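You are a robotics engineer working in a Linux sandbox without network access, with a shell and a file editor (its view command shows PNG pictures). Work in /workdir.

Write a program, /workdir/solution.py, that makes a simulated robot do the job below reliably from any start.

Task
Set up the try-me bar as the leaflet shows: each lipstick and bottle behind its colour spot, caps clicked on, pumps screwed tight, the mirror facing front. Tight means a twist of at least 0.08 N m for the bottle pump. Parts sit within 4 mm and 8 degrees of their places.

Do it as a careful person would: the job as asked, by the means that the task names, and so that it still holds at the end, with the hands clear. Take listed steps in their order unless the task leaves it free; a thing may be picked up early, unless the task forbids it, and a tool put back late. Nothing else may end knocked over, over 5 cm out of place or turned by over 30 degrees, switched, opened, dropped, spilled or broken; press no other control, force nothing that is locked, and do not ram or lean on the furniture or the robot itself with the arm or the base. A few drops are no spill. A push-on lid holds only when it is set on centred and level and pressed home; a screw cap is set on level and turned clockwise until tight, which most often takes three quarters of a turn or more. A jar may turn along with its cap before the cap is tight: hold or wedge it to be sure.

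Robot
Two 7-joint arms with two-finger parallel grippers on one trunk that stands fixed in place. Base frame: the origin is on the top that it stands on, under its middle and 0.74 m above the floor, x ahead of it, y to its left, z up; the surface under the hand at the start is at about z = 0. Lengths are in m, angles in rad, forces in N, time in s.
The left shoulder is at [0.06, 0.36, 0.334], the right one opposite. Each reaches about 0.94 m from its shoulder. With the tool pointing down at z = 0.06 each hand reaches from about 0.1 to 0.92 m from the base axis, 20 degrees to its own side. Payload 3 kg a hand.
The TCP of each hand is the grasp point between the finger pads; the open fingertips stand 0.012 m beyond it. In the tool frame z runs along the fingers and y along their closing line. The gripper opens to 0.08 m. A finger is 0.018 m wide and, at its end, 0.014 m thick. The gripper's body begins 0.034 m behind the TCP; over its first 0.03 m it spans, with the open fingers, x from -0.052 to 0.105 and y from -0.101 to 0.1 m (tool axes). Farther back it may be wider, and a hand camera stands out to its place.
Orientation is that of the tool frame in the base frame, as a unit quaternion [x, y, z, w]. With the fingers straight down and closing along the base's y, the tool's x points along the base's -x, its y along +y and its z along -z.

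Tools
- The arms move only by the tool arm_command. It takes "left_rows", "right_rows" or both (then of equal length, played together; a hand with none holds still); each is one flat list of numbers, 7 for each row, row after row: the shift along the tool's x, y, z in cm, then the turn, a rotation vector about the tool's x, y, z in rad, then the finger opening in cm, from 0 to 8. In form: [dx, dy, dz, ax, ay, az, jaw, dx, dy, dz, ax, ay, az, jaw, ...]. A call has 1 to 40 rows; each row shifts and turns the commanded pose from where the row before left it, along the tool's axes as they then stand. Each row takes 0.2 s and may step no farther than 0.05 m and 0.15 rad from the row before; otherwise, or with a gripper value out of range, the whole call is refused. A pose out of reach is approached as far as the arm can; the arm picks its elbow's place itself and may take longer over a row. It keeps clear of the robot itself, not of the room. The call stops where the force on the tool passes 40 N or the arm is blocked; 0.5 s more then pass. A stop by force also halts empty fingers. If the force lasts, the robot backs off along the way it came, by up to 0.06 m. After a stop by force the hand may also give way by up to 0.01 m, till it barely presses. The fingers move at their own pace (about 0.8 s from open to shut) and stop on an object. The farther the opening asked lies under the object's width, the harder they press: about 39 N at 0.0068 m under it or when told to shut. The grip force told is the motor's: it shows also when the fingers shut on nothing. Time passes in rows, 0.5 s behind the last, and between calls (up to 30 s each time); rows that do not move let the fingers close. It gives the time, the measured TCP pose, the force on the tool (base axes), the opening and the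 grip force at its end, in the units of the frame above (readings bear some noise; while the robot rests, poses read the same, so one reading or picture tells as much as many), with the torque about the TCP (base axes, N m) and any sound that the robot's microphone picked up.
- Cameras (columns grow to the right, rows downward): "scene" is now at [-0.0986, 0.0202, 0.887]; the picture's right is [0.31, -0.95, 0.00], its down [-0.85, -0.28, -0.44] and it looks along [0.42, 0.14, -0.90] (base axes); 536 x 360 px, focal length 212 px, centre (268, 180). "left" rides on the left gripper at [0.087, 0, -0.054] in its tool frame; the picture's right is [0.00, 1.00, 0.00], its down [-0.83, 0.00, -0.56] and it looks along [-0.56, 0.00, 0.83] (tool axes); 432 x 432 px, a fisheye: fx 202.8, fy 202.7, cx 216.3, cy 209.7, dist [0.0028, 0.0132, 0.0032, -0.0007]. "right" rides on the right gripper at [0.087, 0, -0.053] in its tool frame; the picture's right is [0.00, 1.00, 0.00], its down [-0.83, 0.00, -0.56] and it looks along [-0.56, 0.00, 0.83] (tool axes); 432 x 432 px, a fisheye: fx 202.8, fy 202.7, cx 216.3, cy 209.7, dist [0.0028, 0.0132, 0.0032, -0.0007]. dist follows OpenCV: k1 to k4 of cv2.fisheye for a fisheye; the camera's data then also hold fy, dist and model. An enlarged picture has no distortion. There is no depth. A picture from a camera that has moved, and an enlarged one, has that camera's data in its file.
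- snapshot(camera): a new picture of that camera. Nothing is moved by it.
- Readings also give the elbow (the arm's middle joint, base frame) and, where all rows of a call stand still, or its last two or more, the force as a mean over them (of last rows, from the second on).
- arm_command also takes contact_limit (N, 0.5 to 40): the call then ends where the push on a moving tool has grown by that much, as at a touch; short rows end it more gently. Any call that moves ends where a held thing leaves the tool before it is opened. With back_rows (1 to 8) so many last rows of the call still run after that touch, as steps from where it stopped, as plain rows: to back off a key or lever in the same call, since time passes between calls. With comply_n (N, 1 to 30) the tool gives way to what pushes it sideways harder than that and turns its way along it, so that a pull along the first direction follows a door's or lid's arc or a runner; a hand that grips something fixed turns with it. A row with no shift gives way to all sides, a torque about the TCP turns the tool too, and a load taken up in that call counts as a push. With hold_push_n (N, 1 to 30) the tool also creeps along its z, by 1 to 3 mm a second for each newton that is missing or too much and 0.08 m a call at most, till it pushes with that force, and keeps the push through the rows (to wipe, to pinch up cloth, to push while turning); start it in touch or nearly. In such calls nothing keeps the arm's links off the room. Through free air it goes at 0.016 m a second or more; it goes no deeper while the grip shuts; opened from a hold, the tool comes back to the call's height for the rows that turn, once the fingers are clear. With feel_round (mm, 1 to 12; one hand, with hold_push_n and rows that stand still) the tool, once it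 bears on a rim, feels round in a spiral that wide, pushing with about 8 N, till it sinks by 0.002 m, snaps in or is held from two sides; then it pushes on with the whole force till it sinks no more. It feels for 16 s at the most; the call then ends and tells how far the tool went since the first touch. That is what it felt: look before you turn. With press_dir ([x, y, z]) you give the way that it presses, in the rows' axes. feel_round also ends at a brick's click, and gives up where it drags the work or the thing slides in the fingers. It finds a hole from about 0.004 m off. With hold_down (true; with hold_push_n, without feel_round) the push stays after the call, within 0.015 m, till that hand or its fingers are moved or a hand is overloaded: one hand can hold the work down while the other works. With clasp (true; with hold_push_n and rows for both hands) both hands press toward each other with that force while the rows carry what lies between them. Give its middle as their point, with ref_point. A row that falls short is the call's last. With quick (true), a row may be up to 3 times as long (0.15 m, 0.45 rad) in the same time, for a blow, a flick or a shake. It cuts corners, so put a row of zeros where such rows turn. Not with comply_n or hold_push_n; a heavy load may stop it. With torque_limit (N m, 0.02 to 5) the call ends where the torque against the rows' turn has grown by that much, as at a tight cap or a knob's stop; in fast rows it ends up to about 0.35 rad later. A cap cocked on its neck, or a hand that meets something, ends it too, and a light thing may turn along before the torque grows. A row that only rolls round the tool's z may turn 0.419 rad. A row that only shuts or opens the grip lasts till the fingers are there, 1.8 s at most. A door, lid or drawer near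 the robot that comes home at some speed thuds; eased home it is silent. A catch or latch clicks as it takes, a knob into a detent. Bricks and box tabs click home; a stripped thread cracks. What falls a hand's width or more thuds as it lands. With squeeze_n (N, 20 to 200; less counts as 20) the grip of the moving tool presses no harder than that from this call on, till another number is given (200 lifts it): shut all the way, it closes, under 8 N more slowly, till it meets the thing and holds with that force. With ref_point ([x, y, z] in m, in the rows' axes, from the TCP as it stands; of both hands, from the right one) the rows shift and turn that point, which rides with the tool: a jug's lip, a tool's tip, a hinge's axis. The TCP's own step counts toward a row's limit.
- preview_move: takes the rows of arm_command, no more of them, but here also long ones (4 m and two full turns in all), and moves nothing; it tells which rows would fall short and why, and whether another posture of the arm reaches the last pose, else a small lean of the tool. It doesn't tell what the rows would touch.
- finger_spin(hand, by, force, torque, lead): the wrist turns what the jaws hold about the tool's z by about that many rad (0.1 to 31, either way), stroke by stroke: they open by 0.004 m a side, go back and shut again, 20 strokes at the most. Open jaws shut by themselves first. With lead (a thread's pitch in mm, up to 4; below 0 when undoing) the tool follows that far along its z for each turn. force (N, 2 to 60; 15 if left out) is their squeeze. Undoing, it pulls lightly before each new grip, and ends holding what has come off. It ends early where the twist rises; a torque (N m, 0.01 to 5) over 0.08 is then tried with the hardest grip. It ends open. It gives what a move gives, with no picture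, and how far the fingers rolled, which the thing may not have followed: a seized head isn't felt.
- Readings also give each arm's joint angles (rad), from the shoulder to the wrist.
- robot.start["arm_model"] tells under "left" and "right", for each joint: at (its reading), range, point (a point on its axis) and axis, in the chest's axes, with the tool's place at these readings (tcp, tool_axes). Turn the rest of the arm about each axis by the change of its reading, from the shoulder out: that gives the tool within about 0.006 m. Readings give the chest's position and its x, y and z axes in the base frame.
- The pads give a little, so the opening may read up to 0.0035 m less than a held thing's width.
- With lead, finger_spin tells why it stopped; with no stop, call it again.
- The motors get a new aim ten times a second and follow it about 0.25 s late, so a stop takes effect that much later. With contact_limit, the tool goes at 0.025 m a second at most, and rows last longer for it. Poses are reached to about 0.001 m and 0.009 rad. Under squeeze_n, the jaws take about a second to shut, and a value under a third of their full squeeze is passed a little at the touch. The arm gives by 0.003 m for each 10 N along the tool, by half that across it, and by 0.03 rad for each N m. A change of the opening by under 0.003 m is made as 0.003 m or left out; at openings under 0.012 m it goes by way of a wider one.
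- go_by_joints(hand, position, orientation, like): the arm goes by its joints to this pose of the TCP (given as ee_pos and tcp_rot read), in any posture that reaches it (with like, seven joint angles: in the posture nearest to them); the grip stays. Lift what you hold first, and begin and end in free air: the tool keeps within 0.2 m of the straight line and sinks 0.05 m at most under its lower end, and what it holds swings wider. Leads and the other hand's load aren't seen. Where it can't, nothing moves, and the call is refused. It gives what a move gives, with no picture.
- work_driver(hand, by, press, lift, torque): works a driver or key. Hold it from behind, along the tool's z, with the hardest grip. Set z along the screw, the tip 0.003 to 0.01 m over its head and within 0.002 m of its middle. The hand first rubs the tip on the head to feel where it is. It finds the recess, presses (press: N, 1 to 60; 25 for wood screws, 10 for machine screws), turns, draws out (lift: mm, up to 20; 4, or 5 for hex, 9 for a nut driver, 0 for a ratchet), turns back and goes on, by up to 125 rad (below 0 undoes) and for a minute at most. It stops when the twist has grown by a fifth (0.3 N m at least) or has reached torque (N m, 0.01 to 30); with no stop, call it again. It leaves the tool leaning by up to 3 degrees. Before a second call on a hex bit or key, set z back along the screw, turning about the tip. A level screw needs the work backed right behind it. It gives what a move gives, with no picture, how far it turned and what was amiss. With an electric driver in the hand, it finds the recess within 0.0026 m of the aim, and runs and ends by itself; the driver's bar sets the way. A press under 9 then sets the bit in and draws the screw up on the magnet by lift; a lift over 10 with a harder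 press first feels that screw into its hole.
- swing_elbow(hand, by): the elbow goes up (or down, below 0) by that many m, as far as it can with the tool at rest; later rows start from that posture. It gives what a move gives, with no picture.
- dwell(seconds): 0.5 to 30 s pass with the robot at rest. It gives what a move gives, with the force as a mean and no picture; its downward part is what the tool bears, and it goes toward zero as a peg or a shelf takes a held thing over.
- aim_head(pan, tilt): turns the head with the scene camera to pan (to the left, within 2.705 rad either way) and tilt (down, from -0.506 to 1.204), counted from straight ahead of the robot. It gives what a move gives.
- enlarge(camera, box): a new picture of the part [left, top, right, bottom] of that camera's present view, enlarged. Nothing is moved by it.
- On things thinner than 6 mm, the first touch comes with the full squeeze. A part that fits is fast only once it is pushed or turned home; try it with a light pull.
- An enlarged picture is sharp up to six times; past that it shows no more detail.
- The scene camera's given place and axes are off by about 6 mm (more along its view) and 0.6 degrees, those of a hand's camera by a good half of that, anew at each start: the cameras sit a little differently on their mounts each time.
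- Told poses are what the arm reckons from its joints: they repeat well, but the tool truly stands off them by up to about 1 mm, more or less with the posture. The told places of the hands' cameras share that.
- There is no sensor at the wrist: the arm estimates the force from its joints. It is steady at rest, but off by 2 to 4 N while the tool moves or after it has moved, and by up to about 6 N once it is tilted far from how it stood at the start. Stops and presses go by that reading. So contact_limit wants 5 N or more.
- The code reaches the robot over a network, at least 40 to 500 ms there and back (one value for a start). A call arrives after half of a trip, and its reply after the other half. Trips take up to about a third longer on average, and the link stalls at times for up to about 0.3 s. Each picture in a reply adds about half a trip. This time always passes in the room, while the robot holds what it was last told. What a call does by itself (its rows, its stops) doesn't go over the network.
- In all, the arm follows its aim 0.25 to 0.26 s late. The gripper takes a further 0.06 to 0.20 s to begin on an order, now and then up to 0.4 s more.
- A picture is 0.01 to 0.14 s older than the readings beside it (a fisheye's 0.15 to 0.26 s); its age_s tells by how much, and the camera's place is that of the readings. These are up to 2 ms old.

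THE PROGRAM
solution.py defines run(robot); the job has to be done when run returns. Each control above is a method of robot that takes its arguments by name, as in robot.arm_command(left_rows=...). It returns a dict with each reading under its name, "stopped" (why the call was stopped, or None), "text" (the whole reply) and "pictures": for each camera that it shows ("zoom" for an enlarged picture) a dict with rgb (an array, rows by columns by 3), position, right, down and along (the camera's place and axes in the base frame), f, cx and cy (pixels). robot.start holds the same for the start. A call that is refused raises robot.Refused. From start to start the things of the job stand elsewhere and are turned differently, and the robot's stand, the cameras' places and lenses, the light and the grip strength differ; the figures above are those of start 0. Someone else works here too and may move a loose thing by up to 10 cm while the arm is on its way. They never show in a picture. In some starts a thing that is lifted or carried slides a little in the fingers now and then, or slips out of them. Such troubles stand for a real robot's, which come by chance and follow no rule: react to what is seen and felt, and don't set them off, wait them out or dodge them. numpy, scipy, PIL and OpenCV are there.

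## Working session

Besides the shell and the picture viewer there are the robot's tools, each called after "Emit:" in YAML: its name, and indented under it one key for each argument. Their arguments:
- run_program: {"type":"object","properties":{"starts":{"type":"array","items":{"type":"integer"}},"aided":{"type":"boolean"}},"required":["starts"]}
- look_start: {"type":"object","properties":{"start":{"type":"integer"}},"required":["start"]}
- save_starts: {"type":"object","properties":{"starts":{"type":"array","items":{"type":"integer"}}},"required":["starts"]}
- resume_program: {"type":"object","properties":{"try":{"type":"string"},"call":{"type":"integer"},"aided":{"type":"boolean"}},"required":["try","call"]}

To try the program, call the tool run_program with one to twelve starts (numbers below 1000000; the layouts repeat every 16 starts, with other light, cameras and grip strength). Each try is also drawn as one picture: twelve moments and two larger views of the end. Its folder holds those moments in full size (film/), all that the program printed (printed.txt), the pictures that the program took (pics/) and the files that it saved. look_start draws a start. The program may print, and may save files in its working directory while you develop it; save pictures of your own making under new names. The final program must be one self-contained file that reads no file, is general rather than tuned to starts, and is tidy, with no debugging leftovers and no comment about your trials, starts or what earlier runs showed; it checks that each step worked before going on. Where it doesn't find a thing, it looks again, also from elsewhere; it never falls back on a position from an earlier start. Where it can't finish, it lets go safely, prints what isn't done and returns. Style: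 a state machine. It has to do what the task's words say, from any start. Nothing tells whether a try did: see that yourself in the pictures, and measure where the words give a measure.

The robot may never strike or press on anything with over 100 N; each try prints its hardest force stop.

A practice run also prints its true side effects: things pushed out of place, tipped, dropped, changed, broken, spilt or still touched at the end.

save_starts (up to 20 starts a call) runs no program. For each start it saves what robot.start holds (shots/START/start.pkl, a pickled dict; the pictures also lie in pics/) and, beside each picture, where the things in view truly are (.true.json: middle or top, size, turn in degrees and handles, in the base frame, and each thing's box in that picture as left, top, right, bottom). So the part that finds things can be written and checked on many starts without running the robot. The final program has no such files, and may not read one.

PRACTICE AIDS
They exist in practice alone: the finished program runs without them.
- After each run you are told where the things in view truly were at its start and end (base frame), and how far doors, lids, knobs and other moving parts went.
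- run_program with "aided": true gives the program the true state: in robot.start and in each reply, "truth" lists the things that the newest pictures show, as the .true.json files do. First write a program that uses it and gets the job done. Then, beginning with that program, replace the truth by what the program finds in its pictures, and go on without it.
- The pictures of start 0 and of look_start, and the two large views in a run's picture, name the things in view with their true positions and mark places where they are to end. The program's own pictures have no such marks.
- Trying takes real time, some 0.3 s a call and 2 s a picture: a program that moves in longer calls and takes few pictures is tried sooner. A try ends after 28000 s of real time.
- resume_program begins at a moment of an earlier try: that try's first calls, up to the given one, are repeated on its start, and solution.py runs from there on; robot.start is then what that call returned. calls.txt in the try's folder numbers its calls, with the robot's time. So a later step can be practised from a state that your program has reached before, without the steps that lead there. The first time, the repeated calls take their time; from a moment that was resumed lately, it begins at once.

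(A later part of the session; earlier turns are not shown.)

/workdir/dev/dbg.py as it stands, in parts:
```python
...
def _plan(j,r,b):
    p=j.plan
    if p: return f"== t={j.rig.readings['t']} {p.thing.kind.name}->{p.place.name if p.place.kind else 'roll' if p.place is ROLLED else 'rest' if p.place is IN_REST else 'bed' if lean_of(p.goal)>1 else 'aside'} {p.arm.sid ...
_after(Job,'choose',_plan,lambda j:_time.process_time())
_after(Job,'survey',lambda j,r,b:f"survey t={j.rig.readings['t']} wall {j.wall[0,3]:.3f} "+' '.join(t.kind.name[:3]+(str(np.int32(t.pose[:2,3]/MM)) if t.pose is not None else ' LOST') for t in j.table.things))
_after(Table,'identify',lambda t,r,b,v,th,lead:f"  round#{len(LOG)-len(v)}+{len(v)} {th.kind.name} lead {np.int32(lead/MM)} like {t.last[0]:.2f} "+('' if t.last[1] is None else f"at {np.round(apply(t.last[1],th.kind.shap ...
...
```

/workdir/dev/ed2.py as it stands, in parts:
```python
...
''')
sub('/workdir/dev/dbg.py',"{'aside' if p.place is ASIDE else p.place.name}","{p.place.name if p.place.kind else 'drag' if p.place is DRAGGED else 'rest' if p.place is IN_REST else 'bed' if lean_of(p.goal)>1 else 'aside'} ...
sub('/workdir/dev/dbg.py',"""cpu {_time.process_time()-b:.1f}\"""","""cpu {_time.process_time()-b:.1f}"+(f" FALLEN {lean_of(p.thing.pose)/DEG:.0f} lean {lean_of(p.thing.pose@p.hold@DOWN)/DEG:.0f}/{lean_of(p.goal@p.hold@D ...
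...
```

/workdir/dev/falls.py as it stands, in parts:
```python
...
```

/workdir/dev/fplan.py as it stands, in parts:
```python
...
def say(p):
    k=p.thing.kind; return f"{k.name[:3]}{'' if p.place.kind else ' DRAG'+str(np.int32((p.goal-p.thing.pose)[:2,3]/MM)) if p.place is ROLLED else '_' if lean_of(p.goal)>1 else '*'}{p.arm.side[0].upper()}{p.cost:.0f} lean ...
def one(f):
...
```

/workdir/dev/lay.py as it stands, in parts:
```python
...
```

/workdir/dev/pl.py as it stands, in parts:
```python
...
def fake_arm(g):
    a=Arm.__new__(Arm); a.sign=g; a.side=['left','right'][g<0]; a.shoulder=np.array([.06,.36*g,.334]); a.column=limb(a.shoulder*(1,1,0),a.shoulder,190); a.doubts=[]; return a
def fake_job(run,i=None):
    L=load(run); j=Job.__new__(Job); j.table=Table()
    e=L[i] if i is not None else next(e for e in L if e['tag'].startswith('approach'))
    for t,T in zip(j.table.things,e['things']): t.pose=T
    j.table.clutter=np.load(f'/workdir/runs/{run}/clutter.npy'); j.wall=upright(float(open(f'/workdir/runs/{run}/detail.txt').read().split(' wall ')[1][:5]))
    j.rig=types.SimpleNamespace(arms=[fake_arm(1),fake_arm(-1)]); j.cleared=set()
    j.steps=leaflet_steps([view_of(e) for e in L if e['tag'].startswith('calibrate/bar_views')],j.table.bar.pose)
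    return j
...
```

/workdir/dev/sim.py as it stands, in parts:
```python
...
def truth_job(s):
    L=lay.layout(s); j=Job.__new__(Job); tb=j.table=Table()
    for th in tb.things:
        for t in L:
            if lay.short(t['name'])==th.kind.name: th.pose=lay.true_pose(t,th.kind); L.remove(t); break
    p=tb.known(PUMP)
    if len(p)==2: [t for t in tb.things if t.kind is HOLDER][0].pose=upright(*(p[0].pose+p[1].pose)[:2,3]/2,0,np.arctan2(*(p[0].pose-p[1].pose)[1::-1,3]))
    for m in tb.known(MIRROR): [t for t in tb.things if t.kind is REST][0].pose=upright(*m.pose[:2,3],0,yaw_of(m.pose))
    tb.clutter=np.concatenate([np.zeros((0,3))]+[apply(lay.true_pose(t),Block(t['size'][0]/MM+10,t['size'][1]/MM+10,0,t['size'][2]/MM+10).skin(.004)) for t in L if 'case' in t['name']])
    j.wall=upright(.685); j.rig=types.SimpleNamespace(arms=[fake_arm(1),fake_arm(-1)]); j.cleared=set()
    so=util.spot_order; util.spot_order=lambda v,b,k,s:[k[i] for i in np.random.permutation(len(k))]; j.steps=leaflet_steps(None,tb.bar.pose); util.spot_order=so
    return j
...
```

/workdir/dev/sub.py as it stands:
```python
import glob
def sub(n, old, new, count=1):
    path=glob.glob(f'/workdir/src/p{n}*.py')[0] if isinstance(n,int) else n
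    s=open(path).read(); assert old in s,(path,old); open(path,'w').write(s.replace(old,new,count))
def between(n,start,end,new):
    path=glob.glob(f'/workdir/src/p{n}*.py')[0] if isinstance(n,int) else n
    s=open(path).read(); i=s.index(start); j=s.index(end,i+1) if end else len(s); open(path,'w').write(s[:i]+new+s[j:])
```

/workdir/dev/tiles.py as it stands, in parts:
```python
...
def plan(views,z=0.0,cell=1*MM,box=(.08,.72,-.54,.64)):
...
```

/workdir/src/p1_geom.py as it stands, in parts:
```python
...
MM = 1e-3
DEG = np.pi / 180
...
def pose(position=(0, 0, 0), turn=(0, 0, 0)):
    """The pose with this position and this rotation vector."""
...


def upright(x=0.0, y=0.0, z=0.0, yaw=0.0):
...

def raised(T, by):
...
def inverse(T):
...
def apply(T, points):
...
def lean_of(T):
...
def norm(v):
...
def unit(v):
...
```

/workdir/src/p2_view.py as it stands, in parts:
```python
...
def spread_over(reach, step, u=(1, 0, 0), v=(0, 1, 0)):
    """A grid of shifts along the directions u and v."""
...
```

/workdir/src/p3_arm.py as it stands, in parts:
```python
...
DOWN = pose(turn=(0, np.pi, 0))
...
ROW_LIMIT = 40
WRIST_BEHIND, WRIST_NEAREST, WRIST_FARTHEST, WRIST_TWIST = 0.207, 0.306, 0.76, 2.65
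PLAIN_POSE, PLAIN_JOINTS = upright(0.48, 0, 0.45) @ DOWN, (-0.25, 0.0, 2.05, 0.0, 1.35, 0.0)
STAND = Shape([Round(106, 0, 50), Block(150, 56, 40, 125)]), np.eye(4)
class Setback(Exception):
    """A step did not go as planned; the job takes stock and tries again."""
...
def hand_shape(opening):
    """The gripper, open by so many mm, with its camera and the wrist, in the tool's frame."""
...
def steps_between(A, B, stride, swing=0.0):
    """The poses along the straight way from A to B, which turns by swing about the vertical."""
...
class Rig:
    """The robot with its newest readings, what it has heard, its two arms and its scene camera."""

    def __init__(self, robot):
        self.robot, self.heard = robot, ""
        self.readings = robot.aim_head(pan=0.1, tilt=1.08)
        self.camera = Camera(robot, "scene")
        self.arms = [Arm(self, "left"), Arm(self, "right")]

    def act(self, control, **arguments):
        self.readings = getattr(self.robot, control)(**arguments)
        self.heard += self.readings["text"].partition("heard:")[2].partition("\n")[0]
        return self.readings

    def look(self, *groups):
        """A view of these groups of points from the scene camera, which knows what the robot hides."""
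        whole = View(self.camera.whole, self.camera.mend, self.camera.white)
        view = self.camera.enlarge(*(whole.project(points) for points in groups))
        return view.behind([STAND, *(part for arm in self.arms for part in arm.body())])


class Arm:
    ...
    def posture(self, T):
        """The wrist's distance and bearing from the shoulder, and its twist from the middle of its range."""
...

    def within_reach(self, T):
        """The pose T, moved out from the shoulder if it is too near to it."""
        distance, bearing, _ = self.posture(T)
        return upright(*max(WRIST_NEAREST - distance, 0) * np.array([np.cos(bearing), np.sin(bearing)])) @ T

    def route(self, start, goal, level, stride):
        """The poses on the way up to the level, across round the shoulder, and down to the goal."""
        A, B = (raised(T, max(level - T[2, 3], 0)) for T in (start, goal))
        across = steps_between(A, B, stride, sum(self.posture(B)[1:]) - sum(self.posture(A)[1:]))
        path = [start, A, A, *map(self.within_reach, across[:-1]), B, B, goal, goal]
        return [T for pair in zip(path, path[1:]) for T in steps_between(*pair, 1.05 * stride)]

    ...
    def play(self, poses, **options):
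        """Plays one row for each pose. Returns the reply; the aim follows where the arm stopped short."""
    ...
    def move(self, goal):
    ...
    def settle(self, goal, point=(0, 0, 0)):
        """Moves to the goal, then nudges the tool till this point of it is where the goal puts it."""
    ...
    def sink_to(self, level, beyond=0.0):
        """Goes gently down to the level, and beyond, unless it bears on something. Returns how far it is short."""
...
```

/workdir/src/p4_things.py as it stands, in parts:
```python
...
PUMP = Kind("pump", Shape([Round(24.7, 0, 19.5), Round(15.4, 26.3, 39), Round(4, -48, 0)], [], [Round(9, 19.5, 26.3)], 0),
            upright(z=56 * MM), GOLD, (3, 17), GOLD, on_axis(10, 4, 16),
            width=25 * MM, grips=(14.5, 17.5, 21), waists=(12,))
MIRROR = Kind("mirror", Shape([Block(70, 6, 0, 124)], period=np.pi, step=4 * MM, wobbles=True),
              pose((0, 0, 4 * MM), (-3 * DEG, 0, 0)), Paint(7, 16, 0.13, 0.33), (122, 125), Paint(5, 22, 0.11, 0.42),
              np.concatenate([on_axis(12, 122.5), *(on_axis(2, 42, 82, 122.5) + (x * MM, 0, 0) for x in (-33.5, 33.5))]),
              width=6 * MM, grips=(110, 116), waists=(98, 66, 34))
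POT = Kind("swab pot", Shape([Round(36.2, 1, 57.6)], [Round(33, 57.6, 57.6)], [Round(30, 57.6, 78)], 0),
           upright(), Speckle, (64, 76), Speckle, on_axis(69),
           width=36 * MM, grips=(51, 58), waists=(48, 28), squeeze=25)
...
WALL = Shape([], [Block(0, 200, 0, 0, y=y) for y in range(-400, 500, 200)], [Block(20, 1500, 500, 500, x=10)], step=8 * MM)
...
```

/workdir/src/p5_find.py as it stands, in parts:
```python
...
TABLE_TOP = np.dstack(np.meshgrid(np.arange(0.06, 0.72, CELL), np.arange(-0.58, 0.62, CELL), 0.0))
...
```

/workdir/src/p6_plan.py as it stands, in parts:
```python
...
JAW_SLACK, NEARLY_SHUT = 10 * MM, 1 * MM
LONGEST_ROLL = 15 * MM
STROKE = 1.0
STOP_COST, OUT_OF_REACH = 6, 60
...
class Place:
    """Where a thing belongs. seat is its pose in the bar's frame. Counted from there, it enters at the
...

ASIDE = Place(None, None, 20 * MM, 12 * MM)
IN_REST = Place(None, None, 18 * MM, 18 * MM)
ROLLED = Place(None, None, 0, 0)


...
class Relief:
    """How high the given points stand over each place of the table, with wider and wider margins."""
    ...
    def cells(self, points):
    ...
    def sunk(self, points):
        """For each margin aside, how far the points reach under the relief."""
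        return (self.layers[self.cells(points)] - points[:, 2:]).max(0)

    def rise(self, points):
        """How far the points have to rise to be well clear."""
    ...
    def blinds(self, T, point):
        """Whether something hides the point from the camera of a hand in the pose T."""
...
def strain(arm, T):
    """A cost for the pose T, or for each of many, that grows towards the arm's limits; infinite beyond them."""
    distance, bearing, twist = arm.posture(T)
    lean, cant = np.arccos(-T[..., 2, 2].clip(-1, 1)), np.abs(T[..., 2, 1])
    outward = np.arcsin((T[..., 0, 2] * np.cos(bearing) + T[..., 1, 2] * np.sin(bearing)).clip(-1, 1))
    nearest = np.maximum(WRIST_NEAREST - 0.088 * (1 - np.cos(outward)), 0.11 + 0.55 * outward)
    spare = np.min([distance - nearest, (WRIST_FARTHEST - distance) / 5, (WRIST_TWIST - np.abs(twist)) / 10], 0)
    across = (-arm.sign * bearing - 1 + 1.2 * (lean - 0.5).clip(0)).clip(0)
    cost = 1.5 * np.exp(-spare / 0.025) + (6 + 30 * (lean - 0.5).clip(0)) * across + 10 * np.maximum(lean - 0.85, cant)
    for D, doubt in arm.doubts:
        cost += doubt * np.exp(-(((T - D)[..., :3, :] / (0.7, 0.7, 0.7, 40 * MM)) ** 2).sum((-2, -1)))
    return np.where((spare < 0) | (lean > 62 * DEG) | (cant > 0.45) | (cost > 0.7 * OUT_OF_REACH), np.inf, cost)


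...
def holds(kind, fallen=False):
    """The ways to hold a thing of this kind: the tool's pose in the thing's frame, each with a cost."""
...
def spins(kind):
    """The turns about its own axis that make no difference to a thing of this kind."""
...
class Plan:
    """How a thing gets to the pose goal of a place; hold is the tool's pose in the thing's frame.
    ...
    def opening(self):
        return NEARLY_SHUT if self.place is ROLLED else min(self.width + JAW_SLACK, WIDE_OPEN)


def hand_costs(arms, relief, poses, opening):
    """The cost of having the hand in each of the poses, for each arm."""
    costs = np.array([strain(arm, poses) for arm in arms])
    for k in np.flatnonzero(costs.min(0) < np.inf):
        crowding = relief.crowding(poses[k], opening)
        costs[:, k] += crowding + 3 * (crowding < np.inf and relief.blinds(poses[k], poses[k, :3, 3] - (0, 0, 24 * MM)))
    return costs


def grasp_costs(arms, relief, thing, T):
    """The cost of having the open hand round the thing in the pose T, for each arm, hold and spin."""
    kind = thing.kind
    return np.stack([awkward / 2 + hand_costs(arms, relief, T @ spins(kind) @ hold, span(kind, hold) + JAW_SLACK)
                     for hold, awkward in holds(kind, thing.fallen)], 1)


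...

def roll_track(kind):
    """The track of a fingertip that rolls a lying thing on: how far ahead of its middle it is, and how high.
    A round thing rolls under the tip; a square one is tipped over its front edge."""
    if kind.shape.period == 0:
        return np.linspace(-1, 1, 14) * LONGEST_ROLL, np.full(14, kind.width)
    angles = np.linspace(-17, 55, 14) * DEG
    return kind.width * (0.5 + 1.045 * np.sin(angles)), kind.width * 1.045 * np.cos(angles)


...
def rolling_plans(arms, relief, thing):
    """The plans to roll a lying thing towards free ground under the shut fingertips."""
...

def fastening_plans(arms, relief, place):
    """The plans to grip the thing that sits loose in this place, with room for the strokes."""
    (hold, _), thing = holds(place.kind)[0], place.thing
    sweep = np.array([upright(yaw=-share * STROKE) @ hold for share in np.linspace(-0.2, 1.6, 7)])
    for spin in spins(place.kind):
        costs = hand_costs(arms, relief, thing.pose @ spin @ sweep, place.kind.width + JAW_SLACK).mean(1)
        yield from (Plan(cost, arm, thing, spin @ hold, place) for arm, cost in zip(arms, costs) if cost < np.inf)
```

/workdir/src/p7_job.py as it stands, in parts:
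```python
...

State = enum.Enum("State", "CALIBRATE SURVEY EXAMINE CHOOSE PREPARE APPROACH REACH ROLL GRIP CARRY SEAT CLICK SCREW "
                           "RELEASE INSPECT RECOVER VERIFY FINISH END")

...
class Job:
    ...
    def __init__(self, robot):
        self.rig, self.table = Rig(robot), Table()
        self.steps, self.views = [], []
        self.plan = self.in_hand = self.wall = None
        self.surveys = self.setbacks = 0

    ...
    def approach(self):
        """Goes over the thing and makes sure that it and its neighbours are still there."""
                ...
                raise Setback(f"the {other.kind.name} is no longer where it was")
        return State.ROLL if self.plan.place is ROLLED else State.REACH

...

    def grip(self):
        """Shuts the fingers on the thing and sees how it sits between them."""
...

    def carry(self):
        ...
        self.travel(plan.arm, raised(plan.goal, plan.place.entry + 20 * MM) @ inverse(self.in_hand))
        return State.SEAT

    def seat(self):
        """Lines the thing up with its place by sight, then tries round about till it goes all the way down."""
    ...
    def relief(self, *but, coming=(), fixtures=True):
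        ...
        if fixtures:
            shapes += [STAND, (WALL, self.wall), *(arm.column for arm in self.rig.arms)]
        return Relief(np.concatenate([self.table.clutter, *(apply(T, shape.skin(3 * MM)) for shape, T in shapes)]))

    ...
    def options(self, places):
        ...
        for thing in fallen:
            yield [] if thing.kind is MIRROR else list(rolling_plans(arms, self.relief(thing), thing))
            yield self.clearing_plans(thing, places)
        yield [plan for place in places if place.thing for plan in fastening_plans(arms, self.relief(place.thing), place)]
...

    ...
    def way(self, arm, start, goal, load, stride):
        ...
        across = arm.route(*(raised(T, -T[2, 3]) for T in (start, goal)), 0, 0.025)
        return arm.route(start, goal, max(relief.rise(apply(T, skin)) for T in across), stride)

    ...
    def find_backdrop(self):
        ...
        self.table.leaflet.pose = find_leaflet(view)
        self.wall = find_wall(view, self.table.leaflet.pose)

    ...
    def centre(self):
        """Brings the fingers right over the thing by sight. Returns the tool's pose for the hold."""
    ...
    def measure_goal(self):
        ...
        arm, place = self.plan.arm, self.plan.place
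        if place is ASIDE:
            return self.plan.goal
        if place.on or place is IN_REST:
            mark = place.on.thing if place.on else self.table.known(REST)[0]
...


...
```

```bash
cd /workdir; n=$(grep -n "DROP mirror" runs/024_start36/detail.txt | head -1 | cut -d: -f1); sed -n "$n,$((n+75))p" runs/024_start36/detail.txt | grep -v "seen#" | cut -c1-260
```

```text
PRINT DROP mirror row 1 tes.mir[497. 306.  15.]/101
PRINT carry: lost
    t=1584.7 l {'squeeze': 200} p=[431.5 272.8 214.6] F=[-1.1, -2.3, -0.2] o=0.0/32.5  
    t=1586.1 l {'squeeze': 200} p=[431.5 272.8 214.6] F=[-1.0, -2.3, -0.2] o=10.1/0.1  
    t=1589.2 l {'squeeze': 200} p=[431.5 272.8 214.6] F=[-1.1, -2.3, -0.2] o=79.9/0.0  
survey t=1657.7 wall 0.686 bar[350 -10] lea[498  25] pec[404  17] buf[428  79] rub[331 273] cor[147  76] pet[267 182] plu[155 144] pum[ 281 -246] pum[404  17] pum[428  79] mir LOST mir[426 272] swa[ 347 -129] cap[148 -45] cap[171 -98] cap[188  17] cap[200 139]
  round#166+4 mirror lead [450 285  28] like 0.61 at [496.9 304.6  15.1] lean 100 axis [ 0.96  0.21 -0.17] cpu 7
  TRUE tes.mir[497. 306.  15.]/101
== t=1711.8 mirror->bed left cost 71.9 h34 tilt74 w70 at [437. 291.] cpu 10.4 FALLEN 100 lean 7/16 to [478. 586.   3.]
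  close#171 reach share 0.55 [ 1.8  0.1 -0.3][-0.  -1.2  0. ]
    t=1768.4 l {'contact': 6} p=[472.1 298.3  33.9] F=[-1.2, -1.7, 0.1] o=79.9/0.0  
    t=1772.6 l {'squeeze': 200} p=[473.3 298.3  33.1] F=[-0.7, -1.7, 1.4] o=68.9/41.8  
  grip#172 [0.1 0.8 0.4][-0.  0.  0.]
      true-nominal (cam,y,up) [-1.1  0.4 -0.5] tilt 90 nominal tilt 89.9
  load#173 [ 0.3 -0.2 -0.2][ 0.2 -0.5 -0.6]
    t=1787.2 l {'contact': 6} p=[478.8 552.5  31.8] F=[-2.7, -1.5, -1.8] o=68.9/42.3  
    t=1791.4 l {'contact': 6} p=[479.1 552.8  16.9] F=[-1.4, -0.8, -0.9] o=68.9/42.1 TOUCH 
  short 1.2
    t=1792.8 l {'squeeze': 200} p=[478.6 552.4  16.9] F=[-0.7, -0.7, -0.5] o=79.9/0.1  
  round#174+4 mirror lead [477 524   3] like 0.70 at [479.1 524.4   3.2] lean 90 axis [-0.01 -1.   -0.  ] cpu 5
  TRUE tes.mir[479. 526.   3.]/90
== t=1816.1 mirror->rest left cost 38.0 h98 tilt-42 w70 at [480. 586.] cpu 0.7 FALLEN 90 lean 48/42 to [427. 272.   4.]
  close#179 reach share 0.87 [-3.3 -0.8  0.3][-0.1  1.5  0.1]
    t=1846.8 l {'contact': 6} p=[477.  487.7  14.5] F=[-2.3, -2.8, -0.4] o=79.9/0.1 stopped in row 23 (left hand): the force on the tool passed its limit at 40 N (the readings are from after the stop); the commanded pose is now the measured one 
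    t=1854.2 l {'squeeze': 200} p=[479.3 487.4  14.9] F=[3.0, -3.3, 10.2] o=69.1/41.9  
  grip#180 [0.2 0.  0.8][ 0. -0. -0.]
      true-nominal (cam,y,up) [ 0.9  0.9 -0.9] tilt 2 nominal tilt 0.5
  load#181 [ 0.  -0.2 -0.1][-0.5  0.2 -0.5]
  bar#182 share 0.80 [-1.3 -0.5  1.2][-0.1  0.  -0.2]
    t=1873.1 l {'contact': 6} p=[438.5 275.3 104.5] F=[-1.1, -3.0, -0.4] o=69.1/41.8 TOUCH 
  short 1.8
    t=1874.5 l {'squeeze': 200} p=[438.5 275.3 104.5] F=[-1.3, -3.2, -0.7] o=79.9/0.1  
  close#183 inspect share 0.84 [-20.8  -2.7  18.3][0.5 6.7 0.6]
== t=1876.1 mirror->mirror left cost 6.6 h110 tilt12 w6 at [417. 274.] cpu 1.2
PRINT approach: the mirror is no longer where it was
    t=1899.5 l {'squeeze': 200} p=[404.8 272.8 280.4] F=[-1.6, -2.2, -1.1] o=79.6/0.0  
survey t=1977.6 wall 0.686 bar[350 -10] lea[498  25] pec[404  17] buf[428  79] rub[331 273] cor[147  76] pet[267 182] plu[155 144] pum[ 281 -246] pum[404  17] pum[428  79] mir[425 273] mir[426 272] swa[ 347 -129] cap[148 -45] cap[171 -98] cap[188  17] cap[200 
== t=1977.6 mirror->mirror left cost 8.0 h110 tilt24 w6 at [425. 274.] cpu 1.1
  close#199 reach share 0.64 [-0.6 -0.2 -0.2][-0.1  0.   0.2]
    t=2024.0 l {'contact': 6} p=[414.2 272.2 112.9] F=[-0.6, -0.5, -1.3] o=15.5/0.1  
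    t=2030.6 l {'squeeze': 200} p=[413.7 273.  113.3] F=[-1.2, -1.4, -1.0] o=5.8/41.6  
  grip#200 [ 0. -1. -0.][-0. -0.  0.]
      true-nominal (cam,y,up) [ 0.4 -1.3  0.9] tilt 0 nominal tilt 0.2
  load#201 [-0.1  1.1 -0. ][0.2 0.  0. ]
  bar#202 share 0.73 [-0.6 -0.8 -0.2][-0.  0.  0.]
    t=2049.0 l {'contact': 6} p=[384.9 -63.2 119.8] F=[-2.7, -2.9, 1.1] o=5.8/41.6 TOUCH 
  short -0.1
    t=2050.4 l {'squeeze': 200} p=[384.9 -63.2 119.8] F=[-2.8, -3.0, 0.6] o=15.7/0.0  
== t=2052.0 petal lipstick->petal lipstick right cost 2.7 h41 tilt-0 w20 at [268. 183.] cpu 1.3
  close#205 reach share 0.86 [-0.2 -0.1 -0. ][ 0.   0.  -0.5]
    t=2086.7 r {'contact': 6} p=[268.3 182.5  39.4] F=[-2.9, 1.2, 2.5] o=29.3/0.0  
    t=2093.3 r {'squeeze': 200} p=[268.9 182.9  40.7] F=[-2.8, 1.2, 0.4] o=19.1/41.6  
  grip#206 [ 0.3 -1.4 -0.3][-0. -0. -0.]
      true-nominal (cam,y,up) [ 0.6  0.7 -0.1] tilt 0 nominal tilt 0.1
  load#207 [-0.   0.4  0. ][-0.  0. -0.]
  bar#208 share 0.75 [-0.3 -0.   0. ][0.  0.  0.1]
    t=2107.2 r {'contact': 6} p=[313.3 -30.7  56.7] F=[-1.6, 1.3, 2.4] o=19.1/42.1 TOUCH 
  short 0.0
```

```bash
cd /workdir; python3 dev/falls.py "024_start3[23]" | cut -c1-150 | head -120
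```

```text
#024_start32
  t=216.9 swab pot->aside right c17.3 h51 tilt-12 w36 at [609 -158] cpu 4.1 
    DROP swab pot row 8 swa.pot[539 -198 18]/90 
       round#48+4 swab pot lead [575 -189 10] like 0.63 at [539.6 -197.4 18.2] lean 90 
  t=396.3 swab pot->roll right c8.3 h29 tilt-23 w36 at [501 -203] cpu 0.6 F90 lean 0/0 to [505 -233 19] 
       round#54+4 swab pot lead [543 -227 18] like 0.68 at [542.2 -217.4 18.1] lean 90 
  t=449.8 swab pot->roll right c3.3 h29 tilt7 w36 at [503 -223] cpu 6.6 F90 lean 0/0 to [507 -253 18] 
       round#60+4 swab pot lead [546 -247 18] like 0.62 at [544.5 -240.4 18.2] lean 90 
  t=513.5 swab pot->roll right c5.3 h29 tilt7 w36 at [505 -246] cpu 0.7 F90 lean 0/0 to [501 -216 18] 
       round#66+4 swab pot lead [540 -210 18] like 0.57 at [541.7 -219.2 18.6] lean 91 
  t=576.0 swab pot->roll right c3.2 h29 tilt6 w36 at [503 -225] cpu 6.2 F91 lean 0/0 to [507 -255 20] 
       round#72+4 swab pot lead [546 -248 18] like 0.66 at [544.4 -240.4 18.3] lean 91 
  t=639.7 swab pot->roll right c5.3 h29 tilt7 w36 at [505 -246] cpu 0.6 F91 lean 0/0 to [501 -216 19] 
       round#78+4 swab pot lead [540 -210 18] like 0.66 at [542.4 -224.1 18.3] lean 91 
  t=700.1 swab pot->roll right c4.5 h29 tilt-8 w36 at [503 -230] cpu 6.0 F91 lean 0/0 to [499 -200 19] 
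       round#84+4 swab pot lead [538 -194 18] like 0.47 at [539.5 -207.2 18.8] lean 89 
  t=764.7 swab pot->roll right c4.4 h30 tilt7 w36 at [500 -212] cpu 6.4 F89 lean 0/0 to [504 -242 18] 
       round#90+4 swab pot lead [543 -236 18] like 0.65 at [542.3 -229.9 18.3] lean 91 
  t=848.5 swab pot->roll right c3.4 h29 tilt-8 w36 at [503 -235] cpu 6.7 F91 lean 0/0 to [499 -206 19] 
       round#96+4 swab pot lead [538 -200 18] like 0.63 at [539.7 -210.4 18.2] lean 91 
  t=922.6 swab pot->roll right c3.5 h29 tilt-8 w36 at [501 -216] cpu 6.6 F91 lean 0/0 to [505 -246 19] 
       round#102+4 swab pot lead [543 -240 18] like 0.26 at [540.7 -231.4 20.5] lean 98 
    inspect: the swab pot is not where it was put 
       round#119+4 swab pot lead [575 -224 16] like 0.66 at [543 -226 18.1] lean 90 
  t=1116.3 swab pot->roll right c4.4 h29 tilt-8 w36 at [504 -231] cpu 6.7 F90 lean 0/0 to [500 -202 18] 
       round#125+4 swab pot lead [538 -196 18] like 0.56 at [539.7 -205.4 18.6] lean 89 
    DROP pump row 10 swa.pot[539 -205 18]/90 bot.pum[221 -76 14]/93 
       round#158+4 pump lead [230 -69 22] like 0.60 at [221.2 -75.4 13.4] lean 93 
       round#162+4 cap lead [255 -19 4] like 0.35 at [247.9 -27.9 20.4] lean 0 
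       round#166+4 cap lead [300 75 82] like 0.04 at [270.5 67.6 84.5] lean 137 
       round#170+4 cap lead [275 -84 52] like 0.08 at [255.6 -44.6 45] lean 60 
       round#174+4 cap lead [250 -30 20] like 0.34 at [247.8 -28 20.4] lean 0 
    examine: the cap is not in sight 
  t=1681.1 pump->bed left c81.5 h12 tilt-74 w25 at [224 -72] cpu 4.6 F93 lean 19/16 to [548 552 13] 
       round#195+4 pump lead [548 548 12] like 0.54 at [545.1 548.8 14.1] lean 94 
  t=1779.1 pump->pump of the pecan bottle left c34.3 h12 tilt-50 w25 at [545 553] cpu 0.8 F94 lean 44/50 to [413 79 72] 
       UNREACHABLE left [0.36 -1.02 1.98] rows 21 
  t=1797.0 pump->pump of the pecan bottle left c34.7 h12 tilt-42 w25 at [545 553] cpu 0.8 F94 lean 52/42 to [413 79 72] 
    choose: the swab pot is not in sight, or not in reach 
    carry: the left hand has lost what it held 
    Not done: pump of the buff bottle, pump of the pecan bottle, swab pot 
#024_start33
  t=213.3 buff bottle->aside right c17.2 h54 tilt36 w36 at [353 -248] cpu 1.7 
    carry: the left hand has lost what it held 
       round#80+3 mirror lead [285 540 22] like 0.73 at [258.8 585 4] lean 90 
    choose: the mirror is not in sight, or not in reach 
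       UNREACHABLE right [0.54 1.12 1.34] rows 21 
       UNREACHABLE right [0.7 1.18 -2.49] rows 11 
       UNREACHABLE right [0.54 1.12 -1.8] rows 17 
       UNREACHABLE right [0.66 1.26 -0.99] rows 10 
       UNREACHABLE right [0.46 0.89 -1.57] rows 21 
       UNREACHABLE right [0.75 1.3 1.39] rows 11 
  t=1284.2 plum lipstick->aside left c18.1 h41 tilt36 w20 at [260 361] cpu 6.2 
    Not done: pump of the buff bottle, pump of the pecan bottle, mirror 
```

```bash
cd /workdir/dev; cp -r ../src old/src_024; cat > ed4.py <<'E'
from sub import *
# --- wall and wrist
sub(3,'''    """The robot with its newest readings, what it has heard, its two arms and its scene camera."""

    def __init__(self, robot):
        self.robot, self.heard = robot, ""
''','''    """The robot with its newest readings, what it has heard, its two arms and its scene camera.

    wall is the pose of the wall ahead, which counts as out of reach till it has been seen.
    """

    def __init__(self, robot):
        self.robot, self.heard, self.wall = robot, "", upright(2.0)
''')
between(3,'    def within_reach','    def route','''    def wall_room(self, T):
        """The room to spare between the wall and the wrist, which needs more of it as the hand leans."""
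        return self.rig.wall[0, 3] - T[..., 0, 3] + WRIST_BEHIND * T[..., 0, 2] - 0.07 - 0.1 * norm(T[..., :2, 2])

    def underside(self, T):
        """The low points of the wrist and the forearm, wherever the elbow may go."""
        headings = self.posture(T)[1] + np.array([-1, 0, 1])
        back = unit(np.cross(np.cross(np.c_[np.cos(headings), np.sin(headings), 0 * headings], T[:3, 2]), T[:3, 2]))
        points = (apply(T, (0, 0, -WRIST_BEHIND)) + WRIST_ASIDE * back[:, None] + UNDER_WRIST).reshape(-1, 3)
        return points[points[:, 2] < 0.15]

    def within_reach(self, T):
        """The pose T, moved away from the shoulder or the wall if it is too near to them."""
        distance, bearing, _ = self.posture(T)
        T = upright(*max(WRIST_NEAREST - distance, 0) * np.array([np.cos(bearing), np.sin(bearing)])) @ T
        hand_room = self.rig.wall[0, 3] - apply(T, hand_shape(0).skin(20 * MM))[:, 0].max() - 15 * MM
        return upright(min(self.wall_room(T), hand_room, 0)) @ T

''')
sub(3,'''WRIST_BEHIND, WRIST_NEAREST, WRIST_FARTHEST, WRIST_TWIST = 0.207, 0.306, 0.76, 2.65
''','''WRIST_BEHIND, WRIST_ASIDE, WRIST_NEAREST, WRIST_FARTHEST, WRIST_TWIST = 0.207, 0.088, 0.306, 0.76, 2.65
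UNDER_WRIST = np.array([(x, y, 0.8 * max(np.hypot(x, y) - 0.08, 0) - 0.06) for x, y, _ in spread_over(0.18, 0.03)])
''')
sub(6,'WRIST_NEAREST - 0.088 *','WRIST_NEAREST - WRIST_ASIDE *')
sub(6,'''(0.7, 0.7, 0.7, 40 * MM)''','''(0.6, 0.6, 0.6, 25 * MM)''')
sub(6,'''    return np.where((spare < 0) | (lean > 62 * DEG) | (cant > 0.45) | (cost > 0.7 * OUT_OF_REACH), np.inf, cost)''',
'''    beyond = (spare < 0) | (arm.wall_room(T) < 0) | (lean > 62 * DEG) | (cant > 0.45) | (cost > 0.7 * OUT_OF_REACH)
    return np.where(beyond, np.inf, cost)''')
sub(6,'''        return (self.layers[self.cells(points)] - points[:, 2:]).max(0)''','''        return (self.layers[self.cells(points)] - points[:, 2:]).max(0, initial=-1)''')
between(6,'def hand_costs','def grasp_costs','''def hand_costs(arms, relief, poses, opening):
    """The cost of having the hand in each of the poses, for each arm."""
    costs = np.array([strain(arm, poses) for arm in arms])
    for k in np.flatnonzero(costs.min(0) < np.inf):
        crowding = relief.crowding(poses[k], opening)
        costs[:, k] += crowding + 3 * (crowding < np.inf and relief.blinds(poses[k], poses[k, :3, 3] - (0, 0, 24 * MM)))
    for arm, k in np.argwhere((costs < np.inf) & (poses[:, 2, 2] > -0.99)):
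        if relief.sunk(arms[arm].underside(poses[k]))[-1] > -5 * MM:
            costs[arm, k] = np.inf
    return costs


''')
sub(7,'''self.plan = self.in_hand = self.wall = None''','''self.plan = self.in_hand = None''')
sub(7,'''(WALL, self.wall)''','''(WALL, self.rig.wall)''')
sub(7,'''        self.wall = find_wall''','''        self.rig.wall = find_wall''')
sub(7,'''        return arm.route(start, goal, max(relief.rise(apply(T, skin)) for T in across), stride)''',
'''        level = max(relief.rise(np.concatenate([apply(T, skin), arm.underside(T)])) for T in across)
        return arm.route(start, goal, level, stride)''')

# --- pushing and rolling
sub(6,'''LONGEST_ROLL = 15 * MM
''','''LONGEST_ROLL, LONGEST_PUSH, RUN_UP = 20 * MM, 0.16, 6 * MM
''')
sub(6,'''ROLLED = Place(None, None, 0, 0)
''','''ROLLED, PUSHED = Place(None, None, 0, 0), Place(None, None, 0, 0)
''')
sub(6,'''        return NEARLY_SHUT if self.place is ROLLED else''','''        return NEARLY_SHUT if self.place in (ROLLED, PUSHED) else''')
between(6,'def roll_track','def fastening_plans','''def clear_runs(arms, relief, thing, way):
    """The distances that a lying thing can go this way and then be taken from above, each with a cost."""
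    shape, from_above = thing.kind.shape, [abs(hold[2, 2]) < 0.3 for hold, _ in holds(thing.kind, True)]
    skin, middle = apply(thing.pose, shape.skin(4 * MM)) + (0, 0, MM), apply(thing.pose, [shape.solids[0].middle])
    middle[0, 2] = skin[:, 2].min() - 5 * MM
    skin = skin[relief.layers[relief.cells(skin)][:, 2] < skin[:, 2]]
    for distance in np.arange(8 * MM, LONGEST_PUSH, 8 * MM):
        if not len(skin) or relief.sunk(skin + distance * way)[0] > 0 or relief.sunk(middle + distance * way)[0] < 0:
            break
        if ((middle + distance * way > TABLE_TOP[20, 12]) & (middle + distance * way < TABLE_TOP[-6, -24]))[0, :2].all():
            cost = grasp_costs(arms, relief, thing, pose(distance * way) @ thing.pose)[:, from_above].min()
            yield cost + distance / (8 * MM), distance


def rolling_touches(thing, way):
    """The tool's poses with the shut fingertips on top of a round thing, ready to roll it this way, with costs."""
    shape, hand = thing.kind.shape, hand_shape(round(NEARLY_SHUT / MM)).skin(4 * MM)
    own, tips = Relief(apply(thing.pose, shape.skin(1.5 * MM))), hand[hand[:, 2] > 0]
    for turn in spins(POT) @ DOWN:
        behind = (apply(turn, tips) @ way).max() - 15 * MM
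        T = pose(apply(thing.pose, shape.solids[0].middle) + behind * way) @ turn
        yield raised(T, own.sunk(apply(T, tips))[0]), 8 * abs(np.prod(way @ turn[:3, :2]))


def pushing_touches(thing, way):
    """The tool's poses with the shut fingertips just behind a thing, ready to push it this way, with costs."""
    shape, hand = thing.kind.shape, hand_shape(round(NEARLY_SHUT / MM)).skin(4 * MM)
    middle, skin = apply(thing.pose, shape.solids[0].middle), apply(thing.pose, shape.skin(2 * MM))
    middle[2] = max(skin[:, 2].min(), 0) + hand[:, 2].max() + (2 if thing.kind in (MIRROR, PUMP) else 4) * MM
    for quarter, aside in itertools.product(range(4), (0, -0.7, 0.7)):
        T = upright(*middle, np.arctan2(way[1], way[0]) + quarter * np.pi / 2) @ DOWN
        tips = apply(T, hand)[apply(T, hand)[:, 2] < min(skin[:, 2].max(), middle[2] + 24 * MM)]
        behind = (tips @ way).max() - (skin @ way).min() + RUN_UP
        yield pose(aside * (15, 9)[quarter % 2] * MM * np.cross(way, (0, 0, 1)) - behind * way) @ T, 8 * abs(aside) + 3 * (quarter % 2)


def shifting_plans(arms, relief, thing):
    """The plans to bring a lying thing to free ground: it is rolled where it would roll, and else pushed."""
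    along = unit(thing.pose[:3, 2] * (1, 1, 0))
    for quarter in range(4) if np.sin(lean_of(thing.pose)) > 0.5 else ():
        way, rolls = apply(upright(yaw=quarter * np.pi / 2), along), quarter % 2 and not thing.kind.shape.period
        cost, distance = min(clear_runs(arms, relief, thing, way), default=(np.inf, 0))
        distance = min(distance, LONGEST_ROLL) if rolls else distance
        for touch, awkward in (rolling_touches if rolls else pushing_touches)(thing, way) if cost < np.inf else ():
            track = steps_between(touch, pose(stroke(rolls, distance * way)) @ touch, 15 * MM)
            costs = cost + awkward + hand_costs(arms, relief, np.array([touch, *track]), NEARLY_SHUT).max(1)
            yield from (Plan(total, arm, thing, inverse(thing.pose) @ touch, ROLLED if rolls else PUSHED,
                             pose(distance * way) @ thing.pose) for arm, total in zip(arms, costs) if total < np.inf)


def stroke(rolls, shift):
    """How the fingertips move to roll or to push a thing on by this shift."""
    return 1.5 * shift - (0, 0, MM) if rolls else shift + RUN_UP * unit(shift)


''')
sub(7,'''            yield [] if thing.kind is MIRROR else list(rolling_plans(arms, self.relief(thing), thing))
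''','''            yield list(shifting_plans(arms, self.relief(thing), thing))
        for thing in fallen:
''')
sub(7,'''State = enum.Enum("State", "CALIBRATE SURVEY EXAMINE CHOOSE PREPARE APPROACH REACH ROLL GRIP CARRY SEAT CLICK SCREW "
                           "RELEASE INSPECT RECOVER VERIFY FINISH END")''','''State = enum.Enum("State", "CALIBRATE SURVEY EXAMINE CHOOSE PREPARE APPROACH TOUCH REACH SHIFT GRIP CARRY SET_DOWN SEAT "
                           "CLICK SCREW RELEASE INSPECT RECOVER VERIFY FINISH END")''')
between(7,'        return State.ROLL if','    def grip(self)','''        return State.TOUCH if self.plan.place is ROLLED else State.REACH

    def touch(self):
        """Sets the fingertips lightly on a lying thing."""
        if abs(self.plan.arm.sink_to(self.centre()[2, 3], 8 * MM)) > 6 * MM:
            raise Setback(f"the fingertips did not meet the {self.plan.thing.kind.name}")
        return State.SHIFT

    def reach(self):
        """Centres the fingers over the thing and lowers them beside it."""
        arm, thing, goal = self.plan.arm, self.plan.thing, self.centre()
        if arm.sink_to(goal[2, 3] + 2 * MM * thing.fallen) > 2.5 * MM:
            raise Setback(f"the hand met something beside the {thing.kind.name}")
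        arm.settle(goal)
        if self.plan.place is PUSHED:
            return State.SHIFT
        return State.SCREW if self.plan.goal is None and thing.kind is PUMP else State.GRIP

    def shift(self):
        """Rolls or pushes a lying thing gently towards free ground."""
        arm, rolls, shift = self.plan.arm, self.plan.place is ROLLED, (self.plan.goal - self.plan.thing.pose)[:3, 3]
        arm.play(steps_between(arm.aim, pose(stroke(rolls, shift)) @ arm.aim, (2.5 if rolls else 5) * MM),
                 contact_limit=15 if rolls else 9)
        if not rolls:
            arm.move(pose(-4 * MM * unit(shift)) @ arm.aim)
        arm.move(raised(arm.aim, 60 * MM))
        return State.INSPECT

''')
sub(7,'''        return State.SEAT

''','''        return State.SET_DOWN if plan.place is ASIDE else State.SEAT

    def set_down(self):
        """Lowers the thing till the table bears it."""
        if self.plan.arm.sink_to((self.plan.goal @ inverse(self.in_hand))[2, 3], 6 * MM) > ASIDE.rim:
            raise Setback(f"the {self.plan.thing.kind.name} meets something above the table")
        return State.RELEASE

''')
sub(7,'''        if place is ASIDE:
            return self.plan.goal
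''','')
sub(6,'ASIDE = Place(None, None, 20 * MM, 12 * MM)','ASIDE = Place(None, None, 10 * MM, 16 * MM)')
sub('/workdir/dev/dbg.py',"'roll' if p.place is ROLLED else","'roll' if p.place is ROLLED else 'push' if p.place is PUSHED else")
sub('/workdir/dev/dbg.py',"j.wall[0,3]","j.rig.wall[0,3]")
for f in ('pl','fplan','sim'):
    p=f'/workdir/dev/{f}.py'; s=open(p).read()
    s=s.replace("j.rig=types.SimpleNamespace(arms=[fake_arm(1),fake_arm(-1)])","j.rig=fake_rig(j.wall)")
    if f=='pl': s=s.replace("def fake_job","def fake_rig(wall):\n    r=types.SimpleNamespace(arms=[fake_arm(1),fake_arm(-1)],wall=wall)\n    for a in r.arms: a.rig=r\n    return r\ndef fake_job")
    s=s.replace('rolling_plans','shifting_plans').replace("' DRAG'+str(np.int32((p.goal-p.thing.pose)[:2,3]/MM)) if p.place is ROLLED","(' ROLL',' PUSH')[p.place is PUSHED]+str(np.int32((p.goal-p.thing.pose)[:2,3]/MM)) if p.place in(ROLLED,PUSHED)")
    open(p,'w').write(s)
E
python3 ed4.py; cat util.py | head -20; ls cases | wc -l; time python3 sim.py "range(16)"
```

```text
import os; os.environ["OMP_NUM_THREADS"]=os.environ["OPENBLAS_NUM_THREADS"]="1"
import pickle,sys,glob,numpy as np,cv2
sys.path.insert(0,'/workdir/dev'); from show import sheet
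np.set_printoptions(precision=2,suppress=True,linewidth=160)
for _f in sorted(glob.glob('/workdir/src/p*.py')): exec(compile(open(_f).read(),_f,'exec'))
def draw(v,items,s=1):
    im=cv2.resize(np.uint8(v.rgb.clip(0,255)),None,fx=s,fy=s,interpolation=cv2.INTER_CUBIC)
    for sh,T in items:
        for u in v.outline(sh,T)[1]: cv2.circle(im,tuple(np.int32(((u+.5)*s-.5)*16)),10,(0,255,0),-1,cv2.LINE_AA,4)
    return im[::-1,::-1] if v.size[0]==432 else im
108
0: pecR11t36 swa*R18t-12 bufR13t-12h60 pumL9 sL6 pumL9 NO pump is  swaR1 mirL3 petL3 pluR8 rubL12t-12 corR17t-12 capL7 capL7 capR7 capL8 40s
1T: bufR2 pecL3 pumL9 sL6 pumL9 sL6 swaR0 mirL6t-12 corR5 pluR9 rubL10t-12 petL16 capL8 capL7 capL8 capR9 20s
2T: bufR0 pecR3 pumL9 sL6 pumL9 sL6 swaR0 mirL3 petL6t-12 rubL3 corR8 pluR12t-12 capR8 capL8 capL7 capR9 25s
3: pecR1 bufR14t24 pumL8 sL6 pumL9 sL6 swaR0 mirL3 pluR5 corR12t-12 petR14 rubR12t-12 capR7 capL8 capR8 capR10 31s
4T: pecR3 bufR9t-12 pumL9 sL6 pumL9 sL6 swaR0 mirL3 rubR3 petR6t-12 pluR12t-12 corR12t-12 capR8 capL8 NO cap is n 14s
5: rub*L2 pet*L8 pecL9t12 bufR10t24 pumL9 sL6 pumL10 sL6 swaR0 mirL3 petL1 pluR12t-12 corR12t-12 rubL14 capR8 capR10 capR10 capR11 23s
6: pecR2 bufL9 pumR8 sL6 pumL9 sL6 swaR0 mirL3 petL5t-12 rubL7t-12 corR11t-12 pluR9 capL7 capR8 capR8 capR9 27s
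7: pecR1 bufR10 pumL10 sL6 pumL14t12h18 sL6 swaR6t-12 mirL4 pluR3 rubL6t-12 petL13 corL13t12 capL6 capR7 capL8 capR9t12 36s
8T: pecR13 bufR9h60 pumL9 sL6 pumL9 sL6 swaR0 mirL10t36 pluR3 corL8 rubL9t-12 petL15t12 NO cap is n 4s
9: pecR3t12 swa*R14 bufR16t36 pumL9 sL6 pumL10 sL6 swaR0 mirL3 petR3 pluL7 corR11t-12 rubL25 capL7 capR8 capL8 capR23t24 23s
10: pecR1 bufR16t24h60 pumR8 sL6 pumL9 sL6 swaR1 mirL3 petR4 corL10t-12 pluR12 NO ruby lip capL7 capR7 capR8 19s
11: pecR1 bufL4 pumL9 sL6 pumL12 sL6 swaR0 mirL13t24 petL2 pluR8 rubL8t12 corR11t-12 capL8 capR8 capR10t12 capL10 19s
12: pecR0 bufR3 pumL9 sL6 pumL9 sL6 swaR1 mirL3 pluR4 corR8t-12 petL12 rubL19t12 capL7 capL7 capR8 capR10t12 30s
13: pecL1 bufL14t12h60 pumL8 sL6 pumL9 sL6 swaR0 mirL12t12 petL1 rubR11t-12 pluR12 corR12t-12 capR8 capR9 capR9 capR12 39s
14: pecR8t12 bufR14t12h60 pumL9 sL6 pumL17t24h18 sL6 swaL5t12 mirL3 rubL7t-12 petR11 corR11t-12 NO plum lip capR8 capR8 capL9 29s
15: bufR2 pecR11h60 pumL9 sL6 pumL9 sL6 swaR0 mirR6 pluR3 rubL5t-12 petL10 corR13t-12 capL11 capR8 capR18t24 capL24t36h40 41s
real	3m46.331s
user	6m59.447s
sys	0m1.721s
```

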